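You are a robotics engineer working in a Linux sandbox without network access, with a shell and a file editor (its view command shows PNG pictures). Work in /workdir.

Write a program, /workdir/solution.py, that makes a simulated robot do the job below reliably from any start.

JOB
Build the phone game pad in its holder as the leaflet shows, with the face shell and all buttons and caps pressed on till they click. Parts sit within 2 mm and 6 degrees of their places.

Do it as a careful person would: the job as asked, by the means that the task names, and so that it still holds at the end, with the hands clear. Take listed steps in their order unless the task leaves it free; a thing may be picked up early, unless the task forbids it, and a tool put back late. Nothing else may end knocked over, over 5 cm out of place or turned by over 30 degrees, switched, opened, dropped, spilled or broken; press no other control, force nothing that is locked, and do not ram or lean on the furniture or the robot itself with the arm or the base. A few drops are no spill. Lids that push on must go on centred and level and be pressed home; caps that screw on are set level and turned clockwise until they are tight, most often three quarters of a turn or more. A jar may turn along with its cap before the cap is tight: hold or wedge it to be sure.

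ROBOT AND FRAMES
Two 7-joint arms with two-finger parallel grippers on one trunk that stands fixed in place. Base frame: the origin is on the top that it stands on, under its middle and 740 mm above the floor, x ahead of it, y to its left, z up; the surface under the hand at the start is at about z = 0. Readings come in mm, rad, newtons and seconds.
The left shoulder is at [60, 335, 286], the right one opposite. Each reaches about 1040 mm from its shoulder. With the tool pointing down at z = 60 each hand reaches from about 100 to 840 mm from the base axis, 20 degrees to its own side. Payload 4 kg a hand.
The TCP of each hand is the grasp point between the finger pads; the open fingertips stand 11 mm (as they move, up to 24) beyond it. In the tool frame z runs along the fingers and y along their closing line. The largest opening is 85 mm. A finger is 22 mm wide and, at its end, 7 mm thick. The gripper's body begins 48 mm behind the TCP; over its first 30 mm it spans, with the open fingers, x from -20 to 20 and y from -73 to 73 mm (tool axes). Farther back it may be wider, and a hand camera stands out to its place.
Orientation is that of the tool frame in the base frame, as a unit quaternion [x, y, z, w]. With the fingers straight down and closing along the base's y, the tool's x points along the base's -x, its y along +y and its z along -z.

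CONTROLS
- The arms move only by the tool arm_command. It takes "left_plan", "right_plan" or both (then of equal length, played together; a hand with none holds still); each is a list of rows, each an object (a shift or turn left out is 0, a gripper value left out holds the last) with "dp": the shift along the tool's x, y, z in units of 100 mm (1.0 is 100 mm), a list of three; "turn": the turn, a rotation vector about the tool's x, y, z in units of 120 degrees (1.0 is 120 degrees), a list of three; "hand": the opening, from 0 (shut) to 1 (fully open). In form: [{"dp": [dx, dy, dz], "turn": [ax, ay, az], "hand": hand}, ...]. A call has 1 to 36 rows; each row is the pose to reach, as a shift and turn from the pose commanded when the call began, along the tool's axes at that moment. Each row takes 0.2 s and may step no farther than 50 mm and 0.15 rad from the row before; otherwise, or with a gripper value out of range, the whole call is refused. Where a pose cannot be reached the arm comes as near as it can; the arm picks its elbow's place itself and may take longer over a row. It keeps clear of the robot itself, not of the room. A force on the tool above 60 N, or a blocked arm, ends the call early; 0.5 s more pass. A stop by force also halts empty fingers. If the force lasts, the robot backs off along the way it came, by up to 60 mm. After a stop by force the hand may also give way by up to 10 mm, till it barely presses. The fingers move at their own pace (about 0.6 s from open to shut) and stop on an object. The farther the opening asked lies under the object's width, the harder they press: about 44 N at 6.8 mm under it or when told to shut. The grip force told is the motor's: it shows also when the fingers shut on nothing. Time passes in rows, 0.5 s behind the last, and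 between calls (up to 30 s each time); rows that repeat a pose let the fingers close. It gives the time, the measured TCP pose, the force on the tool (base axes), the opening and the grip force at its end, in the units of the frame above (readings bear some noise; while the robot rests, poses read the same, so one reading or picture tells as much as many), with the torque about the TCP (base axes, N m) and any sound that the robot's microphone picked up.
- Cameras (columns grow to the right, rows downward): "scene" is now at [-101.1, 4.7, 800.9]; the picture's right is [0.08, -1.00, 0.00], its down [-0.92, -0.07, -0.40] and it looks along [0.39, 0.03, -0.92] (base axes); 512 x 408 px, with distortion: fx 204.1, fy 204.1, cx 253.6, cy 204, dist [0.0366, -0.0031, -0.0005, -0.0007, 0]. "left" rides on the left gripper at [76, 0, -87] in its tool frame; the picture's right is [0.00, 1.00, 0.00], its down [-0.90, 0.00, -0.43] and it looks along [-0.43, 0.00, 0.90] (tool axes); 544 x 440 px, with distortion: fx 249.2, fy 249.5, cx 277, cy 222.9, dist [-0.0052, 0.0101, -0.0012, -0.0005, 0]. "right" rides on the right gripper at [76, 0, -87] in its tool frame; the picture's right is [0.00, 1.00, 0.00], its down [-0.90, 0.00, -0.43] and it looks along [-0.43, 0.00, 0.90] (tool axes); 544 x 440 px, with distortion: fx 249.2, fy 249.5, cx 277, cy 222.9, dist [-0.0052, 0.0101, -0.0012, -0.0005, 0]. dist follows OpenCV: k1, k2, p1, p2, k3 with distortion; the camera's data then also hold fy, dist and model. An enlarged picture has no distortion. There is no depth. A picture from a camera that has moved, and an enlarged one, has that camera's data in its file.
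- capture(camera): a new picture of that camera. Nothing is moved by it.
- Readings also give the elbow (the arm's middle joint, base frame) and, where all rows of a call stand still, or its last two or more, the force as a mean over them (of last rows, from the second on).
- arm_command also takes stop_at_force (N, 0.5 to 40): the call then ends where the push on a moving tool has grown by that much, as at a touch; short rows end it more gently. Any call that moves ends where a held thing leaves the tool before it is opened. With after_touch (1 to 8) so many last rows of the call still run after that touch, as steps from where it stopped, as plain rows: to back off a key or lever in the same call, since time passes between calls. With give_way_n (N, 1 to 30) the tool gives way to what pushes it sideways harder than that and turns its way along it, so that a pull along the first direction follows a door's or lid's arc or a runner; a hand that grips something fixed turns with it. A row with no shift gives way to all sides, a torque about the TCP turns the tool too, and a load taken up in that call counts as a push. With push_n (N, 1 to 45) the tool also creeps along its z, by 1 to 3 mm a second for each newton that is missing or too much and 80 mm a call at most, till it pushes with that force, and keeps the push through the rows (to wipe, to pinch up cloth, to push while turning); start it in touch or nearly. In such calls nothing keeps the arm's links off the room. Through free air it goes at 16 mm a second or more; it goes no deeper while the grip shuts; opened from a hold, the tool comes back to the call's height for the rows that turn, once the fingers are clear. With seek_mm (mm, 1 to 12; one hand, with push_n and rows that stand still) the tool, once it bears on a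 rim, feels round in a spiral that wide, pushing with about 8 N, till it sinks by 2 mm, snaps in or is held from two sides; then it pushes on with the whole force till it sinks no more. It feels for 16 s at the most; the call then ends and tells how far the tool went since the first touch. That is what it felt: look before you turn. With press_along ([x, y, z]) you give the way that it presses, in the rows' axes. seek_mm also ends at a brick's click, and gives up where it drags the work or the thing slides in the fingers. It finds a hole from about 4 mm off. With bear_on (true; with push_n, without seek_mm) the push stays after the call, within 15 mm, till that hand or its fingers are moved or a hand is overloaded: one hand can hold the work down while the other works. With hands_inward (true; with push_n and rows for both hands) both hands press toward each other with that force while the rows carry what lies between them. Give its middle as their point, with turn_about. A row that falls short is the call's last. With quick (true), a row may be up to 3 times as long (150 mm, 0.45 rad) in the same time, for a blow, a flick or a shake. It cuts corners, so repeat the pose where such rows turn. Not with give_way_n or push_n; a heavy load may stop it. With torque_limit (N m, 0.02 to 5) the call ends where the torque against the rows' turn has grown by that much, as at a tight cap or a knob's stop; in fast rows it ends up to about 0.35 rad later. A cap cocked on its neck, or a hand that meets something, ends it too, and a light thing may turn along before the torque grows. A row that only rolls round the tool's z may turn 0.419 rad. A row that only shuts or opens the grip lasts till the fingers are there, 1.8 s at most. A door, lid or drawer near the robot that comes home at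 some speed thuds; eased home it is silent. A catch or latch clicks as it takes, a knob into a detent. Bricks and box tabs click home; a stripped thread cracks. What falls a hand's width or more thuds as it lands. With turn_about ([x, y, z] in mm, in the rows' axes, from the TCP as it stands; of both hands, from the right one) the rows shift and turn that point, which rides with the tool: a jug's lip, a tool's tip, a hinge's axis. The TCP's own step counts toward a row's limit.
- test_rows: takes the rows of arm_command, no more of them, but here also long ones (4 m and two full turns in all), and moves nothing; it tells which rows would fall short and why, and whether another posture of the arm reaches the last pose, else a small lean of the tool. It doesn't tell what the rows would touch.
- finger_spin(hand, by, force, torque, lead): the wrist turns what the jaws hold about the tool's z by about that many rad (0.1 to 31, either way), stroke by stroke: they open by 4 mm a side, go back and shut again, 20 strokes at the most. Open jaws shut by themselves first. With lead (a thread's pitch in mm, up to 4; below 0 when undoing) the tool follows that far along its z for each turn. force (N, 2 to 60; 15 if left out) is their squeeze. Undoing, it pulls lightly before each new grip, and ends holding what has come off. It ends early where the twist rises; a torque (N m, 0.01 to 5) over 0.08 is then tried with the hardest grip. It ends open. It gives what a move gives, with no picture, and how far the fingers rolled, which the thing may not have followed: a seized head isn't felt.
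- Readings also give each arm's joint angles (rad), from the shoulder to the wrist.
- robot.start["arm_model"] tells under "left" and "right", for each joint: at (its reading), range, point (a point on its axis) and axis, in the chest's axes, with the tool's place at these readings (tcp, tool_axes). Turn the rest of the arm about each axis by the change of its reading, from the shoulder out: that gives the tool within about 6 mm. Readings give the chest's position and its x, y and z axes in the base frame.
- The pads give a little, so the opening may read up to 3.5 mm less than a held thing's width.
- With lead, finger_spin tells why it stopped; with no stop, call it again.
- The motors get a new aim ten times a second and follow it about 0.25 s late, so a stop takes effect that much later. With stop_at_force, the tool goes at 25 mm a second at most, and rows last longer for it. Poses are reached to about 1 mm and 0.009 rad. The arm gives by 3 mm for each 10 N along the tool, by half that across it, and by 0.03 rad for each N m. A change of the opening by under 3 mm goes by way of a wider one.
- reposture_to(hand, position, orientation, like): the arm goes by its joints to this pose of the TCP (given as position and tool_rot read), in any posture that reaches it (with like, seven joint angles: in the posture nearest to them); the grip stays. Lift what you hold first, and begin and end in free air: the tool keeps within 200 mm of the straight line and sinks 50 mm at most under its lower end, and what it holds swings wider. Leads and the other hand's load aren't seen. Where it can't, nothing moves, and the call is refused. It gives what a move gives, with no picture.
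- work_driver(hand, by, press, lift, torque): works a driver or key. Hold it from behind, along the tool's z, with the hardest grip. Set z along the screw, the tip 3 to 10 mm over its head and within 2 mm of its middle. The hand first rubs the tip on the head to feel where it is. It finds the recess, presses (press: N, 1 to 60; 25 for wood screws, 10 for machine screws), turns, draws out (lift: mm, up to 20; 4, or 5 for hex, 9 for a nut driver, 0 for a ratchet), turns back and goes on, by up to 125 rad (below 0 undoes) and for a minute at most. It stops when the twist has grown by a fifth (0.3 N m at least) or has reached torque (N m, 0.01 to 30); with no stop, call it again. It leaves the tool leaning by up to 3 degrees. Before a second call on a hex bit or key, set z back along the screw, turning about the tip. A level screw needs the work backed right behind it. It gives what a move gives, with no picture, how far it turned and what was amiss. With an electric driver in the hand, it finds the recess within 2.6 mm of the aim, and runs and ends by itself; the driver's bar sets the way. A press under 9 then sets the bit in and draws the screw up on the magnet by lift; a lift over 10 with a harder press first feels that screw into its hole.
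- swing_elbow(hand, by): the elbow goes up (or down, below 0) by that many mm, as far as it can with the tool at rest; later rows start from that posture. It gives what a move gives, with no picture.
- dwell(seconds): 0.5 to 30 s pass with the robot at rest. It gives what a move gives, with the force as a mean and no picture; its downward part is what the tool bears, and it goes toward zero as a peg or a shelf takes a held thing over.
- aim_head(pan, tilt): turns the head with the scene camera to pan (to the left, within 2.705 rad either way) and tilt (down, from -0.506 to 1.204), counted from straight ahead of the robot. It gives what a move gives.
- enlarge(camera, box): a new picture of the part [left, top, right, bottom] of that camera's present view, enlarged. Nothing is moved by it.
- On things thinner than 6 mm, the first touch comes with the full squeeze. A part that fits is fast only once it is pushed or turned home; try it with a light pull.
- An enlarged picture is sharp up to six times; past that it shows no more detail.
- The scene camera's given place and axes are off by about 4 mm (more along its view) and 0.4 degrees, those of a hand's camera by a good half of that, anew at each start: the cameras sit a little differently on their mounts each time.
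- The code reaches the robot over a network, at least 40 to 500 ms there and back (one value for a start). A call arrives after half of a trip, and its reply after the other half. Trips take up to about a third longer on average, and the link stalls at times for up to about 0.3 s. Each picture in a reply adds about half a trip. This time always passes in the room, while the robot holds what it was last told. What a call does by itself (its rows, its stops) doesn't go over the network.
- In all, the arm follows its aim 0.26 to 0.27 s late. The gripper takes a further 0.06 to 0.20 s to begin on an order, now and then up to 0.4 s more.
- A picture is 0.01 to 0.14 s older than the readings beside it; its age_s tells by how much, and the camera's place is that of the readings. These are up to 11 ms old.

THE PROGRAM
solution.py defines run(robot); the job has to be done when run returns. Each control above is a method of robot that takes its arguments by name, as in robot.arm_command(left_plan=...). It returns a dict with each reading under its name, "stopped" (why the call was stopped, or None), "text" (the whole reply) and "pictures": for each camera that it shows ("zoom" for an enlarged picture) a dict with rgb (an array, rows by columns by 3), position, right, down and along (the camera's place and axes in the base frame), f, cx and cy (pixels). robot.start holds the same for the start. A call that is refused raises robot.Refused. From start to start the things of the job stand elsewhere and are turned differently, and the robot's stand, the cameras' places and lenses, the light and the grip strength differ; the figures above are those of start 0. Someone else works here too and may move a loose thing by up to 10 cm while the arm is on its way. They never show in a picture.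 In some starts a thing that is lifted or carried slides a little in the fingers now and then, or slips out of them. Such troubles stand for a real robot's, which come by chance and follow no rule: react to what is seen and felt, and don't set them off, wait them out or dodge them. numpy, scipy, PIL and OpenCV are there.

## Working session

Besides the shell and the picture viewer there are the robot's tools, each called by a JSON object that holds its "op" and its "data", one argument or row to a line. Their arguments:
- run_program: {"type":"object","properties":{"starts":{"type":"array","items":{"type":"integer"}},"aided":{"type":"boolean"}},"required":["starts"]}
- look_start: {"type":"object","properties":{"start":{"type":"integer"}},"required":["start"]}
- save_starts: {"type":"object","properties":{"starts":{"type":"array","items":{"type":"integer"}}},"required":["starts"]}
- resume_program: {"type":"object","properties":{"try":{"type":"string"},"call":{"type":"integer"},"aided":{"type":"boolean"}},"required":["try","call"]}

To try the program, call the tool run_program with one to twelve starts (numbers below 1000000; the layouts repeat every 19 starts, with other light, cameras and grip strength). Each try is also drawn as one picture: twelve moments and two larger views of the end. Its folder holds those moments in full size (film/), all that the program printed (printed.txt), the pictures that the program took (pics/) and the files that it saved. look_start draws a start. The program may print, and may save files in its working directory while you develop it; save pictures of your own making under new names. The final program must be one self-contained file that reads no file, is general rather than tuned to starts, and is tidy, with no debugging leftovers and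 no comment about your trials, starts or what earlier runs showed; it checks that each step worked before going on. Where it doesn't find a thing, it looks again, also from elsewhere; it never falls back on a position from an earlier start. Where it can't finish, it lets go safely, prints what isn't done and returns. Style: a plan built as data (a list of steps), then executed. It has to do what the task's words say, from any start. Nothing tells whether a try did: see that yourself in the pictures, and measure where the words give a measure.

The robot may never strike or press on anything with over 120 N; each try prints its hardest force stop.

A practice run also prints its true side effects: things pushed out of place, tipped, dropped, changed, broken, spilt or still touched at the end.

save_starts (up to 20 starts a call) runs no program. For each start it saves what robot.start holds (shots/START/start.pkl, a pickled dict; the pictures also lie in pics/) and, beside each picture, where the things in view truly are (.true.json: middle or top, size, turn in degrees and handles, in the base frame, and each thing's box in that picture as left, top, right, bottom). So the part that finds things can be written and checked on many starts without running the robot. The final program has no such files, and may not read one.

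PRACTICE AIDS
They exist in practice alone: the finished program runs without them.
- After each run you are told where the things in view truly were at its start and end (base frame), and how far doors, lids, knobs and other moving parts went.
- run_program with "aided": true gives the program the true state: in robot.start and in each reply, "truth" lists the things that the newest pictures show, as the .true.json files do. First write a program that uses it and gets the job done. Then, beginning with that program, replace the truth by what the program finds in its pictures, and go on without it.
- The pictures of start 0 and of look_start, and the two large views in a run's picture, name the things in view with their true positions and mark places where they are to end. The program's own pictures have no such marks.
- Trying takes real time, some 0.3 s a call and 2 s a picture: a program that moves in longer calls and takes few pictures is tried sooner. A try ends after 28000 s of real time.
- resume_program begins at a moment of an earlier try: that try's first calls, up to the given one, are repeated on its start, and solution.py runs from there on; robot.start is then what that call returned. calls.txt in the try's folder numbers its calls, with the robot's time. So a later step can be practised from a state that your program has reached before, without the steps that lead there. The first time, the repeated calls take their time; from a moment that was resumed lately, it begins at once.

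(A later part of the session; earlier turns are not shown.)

```bash
cd /workdir && ls && wc -l src/*.py
```

```text
__pycache__
build.sh
data
dev
mont.py
pics
runs
shots
solution.py
src
start0
states
tmp
   240 src/a_head.py
   222 src/b_parts.py
   465 src/c_vision.py
   252 src/d_robot.py
   183 src/e_table.py
   356 src/f_plan.py
   590 src/g_work.py
    28 src/z_dev.py
  2336 total
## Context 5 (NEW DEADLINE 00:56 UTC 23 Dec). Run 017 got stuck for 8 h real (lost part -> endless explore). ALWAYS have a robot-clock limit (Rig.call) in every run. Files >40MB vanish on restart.
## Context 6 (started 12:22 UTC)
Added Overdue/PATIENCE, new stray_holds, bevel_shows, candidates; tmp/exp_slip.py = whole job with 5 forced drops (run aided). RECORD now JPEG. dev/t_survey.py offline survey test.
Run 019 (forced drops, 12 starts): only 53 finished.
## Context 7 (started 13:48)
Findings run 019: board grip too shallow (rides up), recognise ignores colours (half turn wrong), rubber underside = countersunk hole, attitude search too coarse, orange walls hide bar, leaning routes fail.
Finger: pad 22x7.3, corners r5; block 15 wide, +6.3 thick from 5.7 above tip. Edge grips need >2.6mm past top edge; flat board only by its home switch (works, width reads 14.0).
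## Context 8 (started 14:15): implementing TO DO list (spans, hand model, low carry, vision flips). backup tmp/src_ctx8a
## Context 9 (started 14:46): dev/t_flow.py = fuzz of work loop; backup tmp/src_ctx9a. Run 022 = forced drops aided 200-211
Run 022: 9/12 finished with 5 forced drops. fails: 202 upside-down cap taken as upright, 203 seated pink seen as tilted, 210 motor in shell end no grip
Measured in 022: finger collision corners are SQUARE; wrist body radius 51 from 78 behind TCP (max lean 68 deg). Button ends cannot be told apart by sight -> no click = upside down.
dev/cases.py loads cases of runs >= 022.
```

```bash
cd /workdir && cat src/a_head.py src/b_parts.py
```

```text
"""Builds the phone game pad in its holder, step by step as the leaflet shows.

Lengths are in mm and angles in rad; poses are 4 x 4 matrices in the base frame.
A part's frame has its origin in the middle of its underside. In the built pad, x runs
toward the play buttons and y away from the thumb sticks.
"""
import re
from collections import Counter, namedtuple
from contextlib import contextmanager
from copy import copy
from dataclasses import dataclass, replace
from functools import lru_cache
from itertools import islice, product, takewhile
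from operator import itemgetter, lt

import cv2
import numpy as np
from numpy.lib.stride_tricks import sliding_window_view
from scipy import ndimage
from scipy.sparse.csgraph import dijkstra
from scipy.spatial import ConvexHull
from scipy.spatial.transform import Rotation

PI = np.pi
DOWN = np.diag([1.0, -1.0, -1.0, 1.0])
first = itemgetter(0)
np.set_printoptions(suppress=True, precision=2, linewidth=160)  #D
RECORD, CASES = [], []  #D


def log(*words):  #D
    print(' ', *[('%.2f' % w) if isinstance(w, (float, np.floating)) else w for w in words], flush=True)  #D


class Trouble(Exception):
    """Something did not go as it should."""


class Refusal(Trouble):
    """A move or call is not possible; nothing has moved."""


class Slip(Trouble):
    """The held thing has left the fingers."""


class Overdue(Exception):
    """The time allowed for the job has run out."""


# ---------------------------------------------------------------- geometry

def pose(x=0.0, y=0.0, z=0.0, yaw=0.0):
    c, s = np.cos(yaw), np.sin(yaw)
    return np.array([[c, -s, 0, x], [s, c, 0, y], [0, 0, 1, z], [0, 0, 0, 1.0]])


def twist(v):
    """The pose made of the shift v[:3] and the rotation vector v[3:]."""
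    m = np.eye(4)
    m[:3, 3] = v[:3]
    m[:3, :3] = cv2.Rodrigues(np.array(v[3:6], float))[0]
    return m


def lean(angle):
    """The turn about y that tips z toward x."""
    return twist([0, 0, 0, 0, angle, 0])


def untwist(m):
    return np.r_[m[:3, 3], Rotation.from_matrix(m[:3, :3]).as_rotvec()]


def inv(m):
    return np.linalg.inv(m)


def between(a, b, share):
    return a @ twist(share * untwist(inv(a) @ b))


def carry(m, points):
    return np.asarray(points, float) @ m[:3, :3].T + m[:3, 3]


def yaw_of(m):
    return np.arctan2(m[1, 0], m[0, 0])


def tilt_of(m):
    return np.arccos(np.clip(m[2, 2], -1, 1))


def wrap(angle, period=2 * PI):
    return (angle + period / 2) % period - period / 2


def norm(v):
    return np.linalg.norm(v, axis=-1)


def apart(a, b):
    """The level distance of two poses."""
    return norm(a[:2, 3] - b[:2, 3])


def rounded(length, width, radius=0.0, x=0.0, y=0.0):
    """The outline of a rectangle with round corners, anticlockwise."""
    points = []
    for k, (sx, sy) in enumerate(((1, 1), (-1, 1), (-1, -1), (1, -1))):
        for a in np.linspace(0, PI / 2, 7 if radius > 1.5 else 2) + k * PI / 2:
            points.append((x + sx * (length / 2 - radius) + radius * np.cos(a),
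                           y + sy * (width / 2 - radius) + radius * np.sin(a)))
    points = np.array(points)
    return points[norm(points - np.roll(points, 1, 0)) > 1e-6]


def circle(radius, x=0.0, y=0.0, corners=24):
    a = np.arange(corners) * 2 * PI / corners
    return np.c_[x + radius * np.cos(a), y + radius * np.sin(a)]


def bounds_of(points, margin=0.0):
    """The lowest and the highest corner of the box round the points."""
    return (points.min(0) - margin).tolist(), (points.max(0) + margin).tolist()


class Prism:
    """A solid over a convex outline, from one height to another."""

    def __init__(self, outline, low, high):
        self.outline, self.low, self.high = outline, low, high
        side = np.roll(outline, -1, 0) - outline
        out = np.c_[side[:, 1], -side[:, 0], np.zeros(len(side))] / norm(side)[:, None]
        self.normals = np.r_[out, [[0, 0, 1], [0, 0, -1]]]
        self.offsets = np.r_[(out[:, :2] * outline).sum(1), high, -low]
        self.corners = np.array([(*p, z) for z in (low, high) for p in outline])
        self.bounds = bounds_of(self.corners)

    def at(self, place):
        """The same solid, moved to a pose."""
        moved = copy(self)
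        moved.normals = self.normals @ place[:3, :3].T
        moved.offsets = self.offsets + moved.normals @ place[:3, 3]
        moved.corners = carry(place, self.corners)
        moved.bounds = bounds_of(moved.corners)
        return moved

    def distance(self, points):
        """About how far the points lie outside."""
        d = points @ self.normals.T - self.offsets
        side, end = d[..., :-2].max(-1), d[..., -2:].max(-1)
        return np.where((side > 0) & (end > 0), np.hypot(side, end), np.maximum(side, end))

    def hides(self, points, eye, margin=-0.3):
        """Whether the solid, grown by the margin, stands between the points and the eye."""
        depth = self.offsets + margin - points @ self.normals.T
        rate = (eye - points) @ self.normals.T
        t = depth / np.where(np.abs(rate) < 1e-9, 1e-9, rate)
        enter = np.where(rate < -1e-9, t, 0).max(-1)
        leave = np.where(rate >= -1e-9, t, 1).min(-1)
        return enter < leave


def box(x0, x1, y0, y1, z0, z1):
    return Prism(np.array([(x0, y0), (x1, y0), (x1, y1), (x0, y1)], float), z0, z1)


def rod(a, b, radius, beyond=0.0):
    """A round bar from a to b that reaches a little beyond both."""
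    a, b = np.array(a, float), np.array(b, float)
    along = (b - a) / norm(b - a)
    side = np.cross(along, np.eye(3)[np.abs(along).argmin()])
    side /= norm(side)
    place = np.eye(4)
    place[:3] = np.c_[side, np.cross(along, side), along, a]
    return Prism(circle(radius * 1.02, corners=12), -beyond, norm(b - a) + beyond).at(place)


def clearance(points, solids, enough):
    """The least distance of the points from the solids, up to as much as is enough."""
    low, high = bounds_of(points, enough)
    near = [s for s in solids if all(map(lt, s.bounds[0], high)) and all(map(lt, low, s.bounds[1]))]
    return min([enough] + [s.distance(points).min() for s in near])


def grid(*axes):
    return np.stack(np.meshgrid(*axes, indexing='ij'), -1)


def rim(outline, z, facing=0, closed=True, gap=1.5):
    """Sample points along a level edge, as rows of place, direction and two sides from which it is seen.

    Facing 1 marks an edge that is seen only from outside the outline, -1 only from inside.
    """
    ends = np.r_[outline, outline[:1]] if closed else np.asarray(outline, float)
    way = np.r_[0, np.cumsum(norm(np.diff(ends, axis=0)))]
    count = max(int(way[-1] / gap), 2)
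    s = (np.arange(count) + 0.5) * way[-1] / count
    k = np.searchsorted(way, s) - 1
    along = np.c_[(ends[k + 1] - ends[k]) / (way[k + 1] - way[k])[:, None], np.zeros(count)]
    place = np.c_[ends[k], np.full(count, z)] + along * (s - way[k])[:, None]
    side = facing * np.cross(along, [0, 0, 1]) + [0, 0, facing == 0]
    return np.c_[place, along, side, side]


def line(x0, y0, x1, y1, z, facing=0, gap=1.5):
    return rim([(x0, y0), (x1, y1)], z, facing, False, gap)


def mirrored(edge):
    """The edge with its three mirror images about the x and y axes."""
    return np.vstack([edge * np.tile([sx, sy, 1], 4) for sx in (1, -1) for sy in (1, -1)])


class Piece(Prism):
    """A convex piece of a thing in one tint, with sample points on its edges and its faces."""

    def __init__(self, corners, tint, gap):
        hull = ConvexHull(corners)
        planes = hull.equations[np.unique(hull.equations.round(4) + 0, axis=0, return_index=True)[1]]
        self.corners, self.tint, self.normals, self.offsets = corners, tint, planes[:, :3], -planes[:, 3]
        self.bounds, edges = bounds_of(corners), []
        for (face, k), other in np.ndenumerate(hull.neighbors):
            sides, (a, b) = hull.equations[[face, other], :3], corners[np.delete(hull.simplices[face], k)]
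            if other > face and sides[0] @ sides[1] < 0.9999:
                count = round(norm(b - a) / gap)
                edges += [np.r_[a + (b - a) * (n + 0.5) / count, (b - a) / norm(b - a), sides.ravel()] for n in range(count)]
        self.edges = np.reshape(edges, (-1, 12))
        step = 1.5 * gap
        points = grid(*[np.arange(low - 0.37 * step, high + step, step) for low, high in zip(corners.min(0), corners.max(0))])
        points = points.reshape(-1, 3)
        heights = points @ self.normals.T - self.offsets
        near, face = np.nonzero(np.abs(heights) < step / 2)
        points = points[near] - heights[near, face, None] * self.normals[face]
        on_face = (points @ self.normals.T - self.offsets).max(1) < 1e-3
        self.faces = np.c_[points, step ** 2 * self.normals[face]][on_face]


# ---------------------------------------------------------------- the parts

# A tint is a colour against the mat's, in logarithms: brightness, then red and blue less green.
WHITE, SILVER, GREY = (0.48, 0.10, 0.05), (0.31, 0.09, 0.07), (-0.07, 0.09, 0.11)
SLATE, BLACK, GREEN = (-0.40, 0.10, 0.11), (-0.68, 0.11, 0.08), (-0.27, -0.50, -0.27)
ORANGE, BRASS, RED = (-0.05, 0.63, -0.65), (-0.15, 0.32, -0.75), (-0.65, 1.10, 0.0)
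BLUE, GOLD = (0.40, -0.15, 0.15), (0.30, 0.28, -1.25)
NEUTRAL = np.float32([0.10, 0.07])


# A way to take a part: the frame in which the fingertips close along y, the width between them,
# and the points of the knob that they close on, if not on the whole part.
Span = namedtuple('Span', 'frame width knob')


def across(turn, width, tip, knob=None):
    """The span for a turn of the hand, with the fingertips at this height over the part's underside."""
    x, y = (0, 0) if knob is None else knob[:, :2].mean(0)
    return Span(pose(x, y, tip, turn), width, knob)


@dataclass(eq=False)
class Shape:
    """A kind of thing: what it looks like and how the fingers can take it."""
    name: str
    body: Prism                   # a solid that encloses it
    solids: list                  # what stands up from it, hiding edges or barring fingers
    edges: list                   # those that show well when it stands upright
    patches: list                 # tints, each with points that have it; the main one first
    period: float = 2 * PI        # the turn that maps it on itself; 0 if it is round
    spans: list = None            # the best first
    rest: float = 0.0             # the height of the stand that it comes on
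    even: tuple = ()              # sets of points that look even only if it lies the right way round
    pieces: list = None           # its convex pieces, each as corners and tint
    floor: list = None            # the solids from which the others stand up
    plain: bool = False           # whether only a bevel tells its underside from its top

    def __post_init__(self):
        self.edges = np.vstack(self.edges)
        self.height, self.radius = self.body.high, norm(self.body.outline).max()
        self.large, self.flat = bool(self.radius > 50), bool(self.height < self.radius / 2)
        self.pieces = [Piece(corners, tint, max(0.7, self.radius / 20))
                       for corners, tint in self.pieces or [(self.body.corners, self.patches[0][0])]]
        self.floor = [self.body] if self.floor is None else self.floor
        self.points = np.vstack([piece.corners for piece in self.pieces])
        self.middle = (self.points.min(0) + self.points.max(0)) / 2
        self.size, self.area = norm(self.points - self.middle).max(), ConvexHull(self.points).area / 4
        self.overturn = pose(*self.middle) @ DOWN @ pose(*-self.middle)
        self.tumbled = copy(self)     # as it shows from any side
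        if not self.large:
            self.tumbled.solids, self.tumbled.edges = self.pieces, np.vstack([piece.edges for piece in self.pieces])


def spots(outline, z):
    return np.c_[outline, np.full(len(outline), z)]


def bevelled(length, width, radius, low, high, bevel):
    """The corners of a rounded block with a bevel round its underside."""
    return np.vstack([spots(rounded(length - 2 * inset, width - 2 * inset, max(radius - inset, 0)), z)
                      for inset, z in ((bevel, low), (0, low + bevel), (0, high))])


def block(name, length, width, radius, height, bevel, tint, tip, marks=()):
    """A plain part with a bevel round its underside, and maybe coloured marks on its top."""
    body = Prism(rounded(length, width, radius), 0, height)
    gap = np.clip(length / 25, 0.5, 1)
    edges = [rim(body.outline, height, 0, gap=gap), rim(body.outline, bevel, 1, gap=gap)]
    patches = [(tint, spots(body.outline[::2] * 0.5, height))]
    patches += [(mark, spots((outline + (outline.min(0) + outline.max(0)) / 2) / 2, height)) for outline, mark in marks]
    pieces = [(bevelled(length, width, radius, 0, height, bevel), tint)]
    pieces += [(np.r_[spots(outline, height - 0.1), spots(outline, height + 0.05)], mark) for outline, mark in marks]
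    return Shape(name, body, [body], edges, patches, 2 * PI if marks else PI * (length > width),
                 [across(0, width, tip), across(PI / 2, length, tip)], pieces=pieces, plain=not marks)


def holder_shape():
    plate = rounded(200, 110, 7)
    walls = [Prism(rounded(45, 4.7, 0, x, y), 12, 17.6) for x in (-52.7, 52.7) for y in (-32.9, 32.9)]
    walls += [Prism(rounded(4.7, 61, 0, x, 0), 12, 17.6) for x in (-72.9, 72.9)]
    edges = [rim(plate, 12, -1, gap=4),
             *[mirrored(line(74, 35.3, 31, 35.3, z, facing)) for z, facing in ((17.6, -1), (12, 1))],
             *[mirrored(line(75.25, 0, 75.25, 34, z, facing)) for z, facing in ((17.6, -1), (12, 1))]]
    patches = [(SLATE, spots(rounded(176, 88, 9), 12)), (ORANGE, mirrored(line(35, 33, 70, 33, 17, gap=8))[:, :3])]
    return Shape('holder', Prism(plate, 0, 12), walls, edges, patches, PI)


def lower_shape():
    outline = rounded(139.6, 59.6, 19.8)
    posts = [Prism(circle(3, x, y), 2, 12) for x in (-29, 29) for y in (-22, 22)]
    pins = [Prism(circle(2.1, x, -22), 12, 17.5) for x in (-29, 29)]
    edges = [rim(outline, 10.4, -1, gap=2.5), rim(rounded(140, 60, 20), 0.3, 1, gap=2.5),
             rim(rounded(136, 56, 18), 2, -1, gap=2.5),
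             mirrored(line(21.4, 0, 21.4, 14, 2, -1)), mirrored(line(22.9, 0, 22.9, 15, 4.4, -1)),
             mirrored(line(21, 14.4, 12, 14.4, 2, -1)), mirrored(line(22, 15.9, 12, 15.9, 4.4, -1)),
             mirrored(line(50, 12.4, 39, 12.4, 2, -1)), mirrored(line(52, 13.9, 37, 13.9, 4.4, -1)),
             np.vstack([rim(p.outline, 12, 0, gap=1) for p in posts])]
    tops = [spots(np.r_[circle(1, x, 22), circle(2, x, 22)], 12) for x in (-29, 29)]
    wall = spots(rounded(138, 58, 19), 8.4)
    floor = [Prism(outline, 0, 2.5)] + [rod(a, b, 2) for a, b in zip(wall, np.roll(wall, 1, 0))]
    return Shape('lower shell', Prism(outline, 0, 12), posts + pins, edges, [(GREY, spots(rounded(116, 16, 8), 2))],
                 spans=[across(0, 60, 2.5)], even=tops, pieces=[(Prism(outline, 0, 10.4).corners, GREY)], floor=floor)


def board_shape():
    outline = rounded(135, 55, 18)
    switches = [Prism(rounded(13.5, 5.5, 0, x, y), 1.6, 6.6) for x, y in ((-34, 22.5), (0, 14), (34, 22.5))]
    brackets = [Prism(rounded(19.8, 19.8, 0, x, -12), 1.6, 4.2) for x in (-16.3, 16.3)]
    edges = [rim(outline, 1.5, -1, gap=2.5), rim(outline, 0, 1, gap=2.5),
             *[rim(s.outline, 6.6, 0, gap=1) for s in switches],
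             *[rim(circle(2.6, x, -22), 1.6, 0, gap=1) for x in (-29, 29)],
             *[rim(circle(2.4, x, -2), 4, 0, gap=1) for x in (-46, 46)]]
    slab = Prism(outline, 0, 1.6)
    knob = switches[1].corners
    spans = [across(0, 55, -3.5), across(PI / 2, 13.5, 2.4, knob), across(0, 5.5, 2.4, knob)]
    return Shape('circuit board', Prism(outline, 0, 6.6), switches + brackets, edges,
                 [(GREEN, spots(rounded(126, 44, 16), 1.6))], spans=spans, rest=11,
                 pieces=[(slab.corners, GREEN)], floor=[slab])


def face_shape():
    holes = [rounded(23.2, 7.2, 2.5, -34, 22.4), rounded(23.2, 7.2, 2.5, 34, 22.4), rounded(14.8, 8.8, 4.3, 0, 13.9),
             circle(6, -16.4, -12), circle(6, 16.4, -12), circle(6.4, -45.8, -2)]
    buttons = [(34.4, -2), (46, 9.6), (57.6, -2), (46, -13.6)]
    outline = rounded(140, 60, 20)
    edges = [rim(outline, 16, 0, gap=2.5), *[rim(h, 15.8, 1) for h in holes], *[rim(h, 13.4, -1) for h in holes],
             *[rim(circle(7.1, *b), 16.4) for b in buttons]]
    patches = [(WHITE, spots([(x, 4) for x in range(-30, 21, 5)] + [(x, -25) for x in range(-45, 46, 15)], 16))]
    return Shape('face shell', Prism(outline, 0, 16.4), [], edges, patches, spans=[across(0, 60, 5)])


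def motor_shape():
    base, clamp = Prism(rounded(12, 24, 0.8), 0, 2.5), Prism(rounded(12, 8, 0.8, 0, -4), 0, 9.7)
    edges = [rim(base.outline, 0.4, 1, gap=0.7), rim(base.outline, 2.2, -1, gap=0.7), rim(clamp.outline, 9.4, gap=0.7)]
    patches = [(BLACK, spots(rounded(7, 4, 1, 0, -4), 9.7)), (BRASS, spots(rounded(4, 2, 0.5, 0, 8), 8))]
    solids = [base, clamp, rod((0, -11, 5.3), (0, 11.3, 5.3), 4.1)]
    pieces = [(base.corners, BLACK), (clamp.corners, BLACK), (rod((0, -11, 5.3), (0, 4, 5.3), 4.1).corners, SILVER),
              (rod((0, 6, 5.3), (0, 11, 5.3), 4.1).corners, BRASS)]
    return Shape('rumble motor', Prism(base.outline, 0, 9.7), solids, edges, patches,
                 spans=[across(PI / 2, 12, 4.5), across(0, 24, 4.5)], pieces=pieces, floor=[])


def stick_shape():
    cube = Prism(rounded(15.7, 15.7, 0.6), 0, 8)
    edges = [rim(cube.outline, 7.8, gap=0.7), rim(cube.outline, 0.4, 1, gap=0.7), rim(circle(5.5), 8, gap=0.7)]
    patches = [(SILVER, spots(rounded(12.5, 12.5, 0.8), 8)), (ORANGE, spots(circle(3.8, corners=8), 8))]
    solids = [cube, Prism(circle(2), 8, 16)]
    pieces = [(cube.corners, SILVER), (solids[1].corners, WHITE), (Prism(circle(5.5), 7.2, 8.05).corners, ORANGE)]
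    return Shape('stick module', Prism(cube.outline, 0, 16), solids, edges, patches, PI / 2, [across(0, 16, 4)],
                 pieces=pieces, floor=[])


def rubber_shape():
    body = Prism(circle(16.5, corners=48), 0, 5)
    edges = [rim(body.outline, 5, gap=1), rim(body.outline, 0, 1, gap=1), rim(circle(2.7), 5, gap=0.7)]
    return Shape('contact rubber', body, [body], edges, [(BLUE, spots(circle(10, corners=8), 5))],
                 0, [across(0, 33, 1)], rest=11)


def cap_shape():
    disc = Prism(circle(9, corners=48), 7, 14.6)
    edges = [rim(disc.outline, 14.2, -1, gap=0.7), rim(disc.outline, 7, 1, gap=0.7)]
    pieces = [(bevelled(17.9, 17.9, 8.95, 7.5, 14.6, 0.7), BLACK), (Prism(circle(4.5), 0, 8.5).corners, BLACK)]
    return Shape('thumb cap', Prism(circle(9), 0, 14.6), [disc], edges, [(BLACK, spots(circle(6, corners=8), 14.6))],
                 0, [across(0, 18, 8.5)], pieces=pieces)


def cross_shape():
    arms = [Prism(rounded(24.6, 8.1, 1), 9.2, 14.6), Prism(rounded(8.1, 24.6, 1), 9.2, 14.6)]
    edges = np.vstack([rim(arm.outline, z, facing, gap=0.7) for arm in arms for z, facing in ((14.45, -1), (9.2, 1))])
    return Shape('direction cross', Prism(circle(13), 0, 14.6), arms, [edges[np.abs(edges[:, :2]).max(1) > 4.5]],
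                 [(BLACK, spots(circle(9, corners=4), 14.6))], PI / 2, [across(0, 25, 9.8), across(PI / 4, 22.5, 9.8)],
                 pieces=[(s.corners, BLACK) for s in arms + [Prism(circle(5.6), 0, 9.7)]], floor=[])


HOLDER, LOWER, BOARD, FACE = holder_shape(), lower_shape(), board_shape(), face_shape()
BATTERY = block('battery', 41.7, 27.7, 2, 7.6, 0.5, WHITE, 2.8, [(np.minimum(rounded(41.7, 27.7, 2), (-16.3, 14)), GOLD)])
MOTOR, STICK, RUBBER, CAP, CROSS = motor_shape(), stick_shape(), rubber_shape(), cap_shape(), cross_shape()
BAR = block('shoulder bar', 22, 6.2, 2.2, 11.6, 0.75, ORANGE, 7.0)
HOME = block('home button', 13.8, 7.8, 3.7, 10.8, 0.85, RED, 6.0)
TEAL = block('teal button', 10, 10, 5, 11.6, 0.9, (0.13, -0.85, 0.03), 7.0)
PURPLE = block('purple button', 10, 10, 5, 11.6, 0.9, (-0.48, 0.54, 0.80), 7.0)
YELLOW = block('yellow button', 10, 10, 5, 11.6, 0.9, GOLD, 7.0)
PINK = block('pink button', 10, 10, 5, 11.6, 0.9, (0.0, 0.52, 0.27), 7.0)


# ---------------------------------------------------------------- the plan

@dataclass(eq=False)
class Step:
    shape: Shape
    onto: Shape
    seat: np.ndarray              # in the frame of the part that it goes onto
    depth: float                  # the height over the seat at which it starts to fit in
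    let_go: float = 0.0           # the height over the seat at which the fingers let go of it
    press: float = 0.0            # the force that presses it on, if it has to click


PLAN = [
    Step(LOWER, HOLDER, pose(0, 0, 12), 6),
    Step(BATTERY, LOWER, pose(0, 0, 2), 3),
    Step(MOTOR, LOWER, pose(-44.5, 0, 2.2), 3),
    Step(MOTOR, LOWER, pose(44.5, 0, 2.2), 3),
    Step(BOARD, LOWER, pose(0, 0, 12.5), 6, 2.0),
    Step(RUBBER, BOARD, pose(-46, -2, 1.6), 3),
    Step(RUBBER, BOARD, pose(46, -2, 1.6), 3),
    Step(STICK, BOARD, pose(-16.3, -12, 1.9), 3),
    Step(STICK, BOARD, pose(16.3, -12, 1.9), 3),
    Step(FACE, LOWER, pose(0, 0, 10.8), 11, 0.0, 15),
    Step(HOME, FACE, pose(0, 13.9, 9.4), 7, 3.0, 8),
    Step(BAR, FACE, pose(-34, 22.4, 8.8), 7.5, 2.8, 8),
    Step(BAR, FACE, pose(34, 22.4, 8.8), 7.5, 2.8, 8),
    Step(PURPLE, FACE, pose(46, 9.6, 9.3), 7, 2.3, 8),
    Step(TEAL, FACE, pose(34.4, -2, 9.3), 7, 2.3, 8),
    Step(PINK, FACE, pose(46, -13.6, 9.3), 7, 2.3, 8),
    Step(YELLOW, FACE, pose(57.6, -2, 9.3), 7, 2.3, 8),
    Step(CROSS, FACE, pose(-45.8, -2, 9.3), 7, 0.0, 8),
    Step(CAP, FACE, pose(-16.35, -12, 13.0), 7, 0.0, 8),
    Step(CAP, FACE, pose(16.35, -12, 13.0), 7, 0.0, 8),
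]
```

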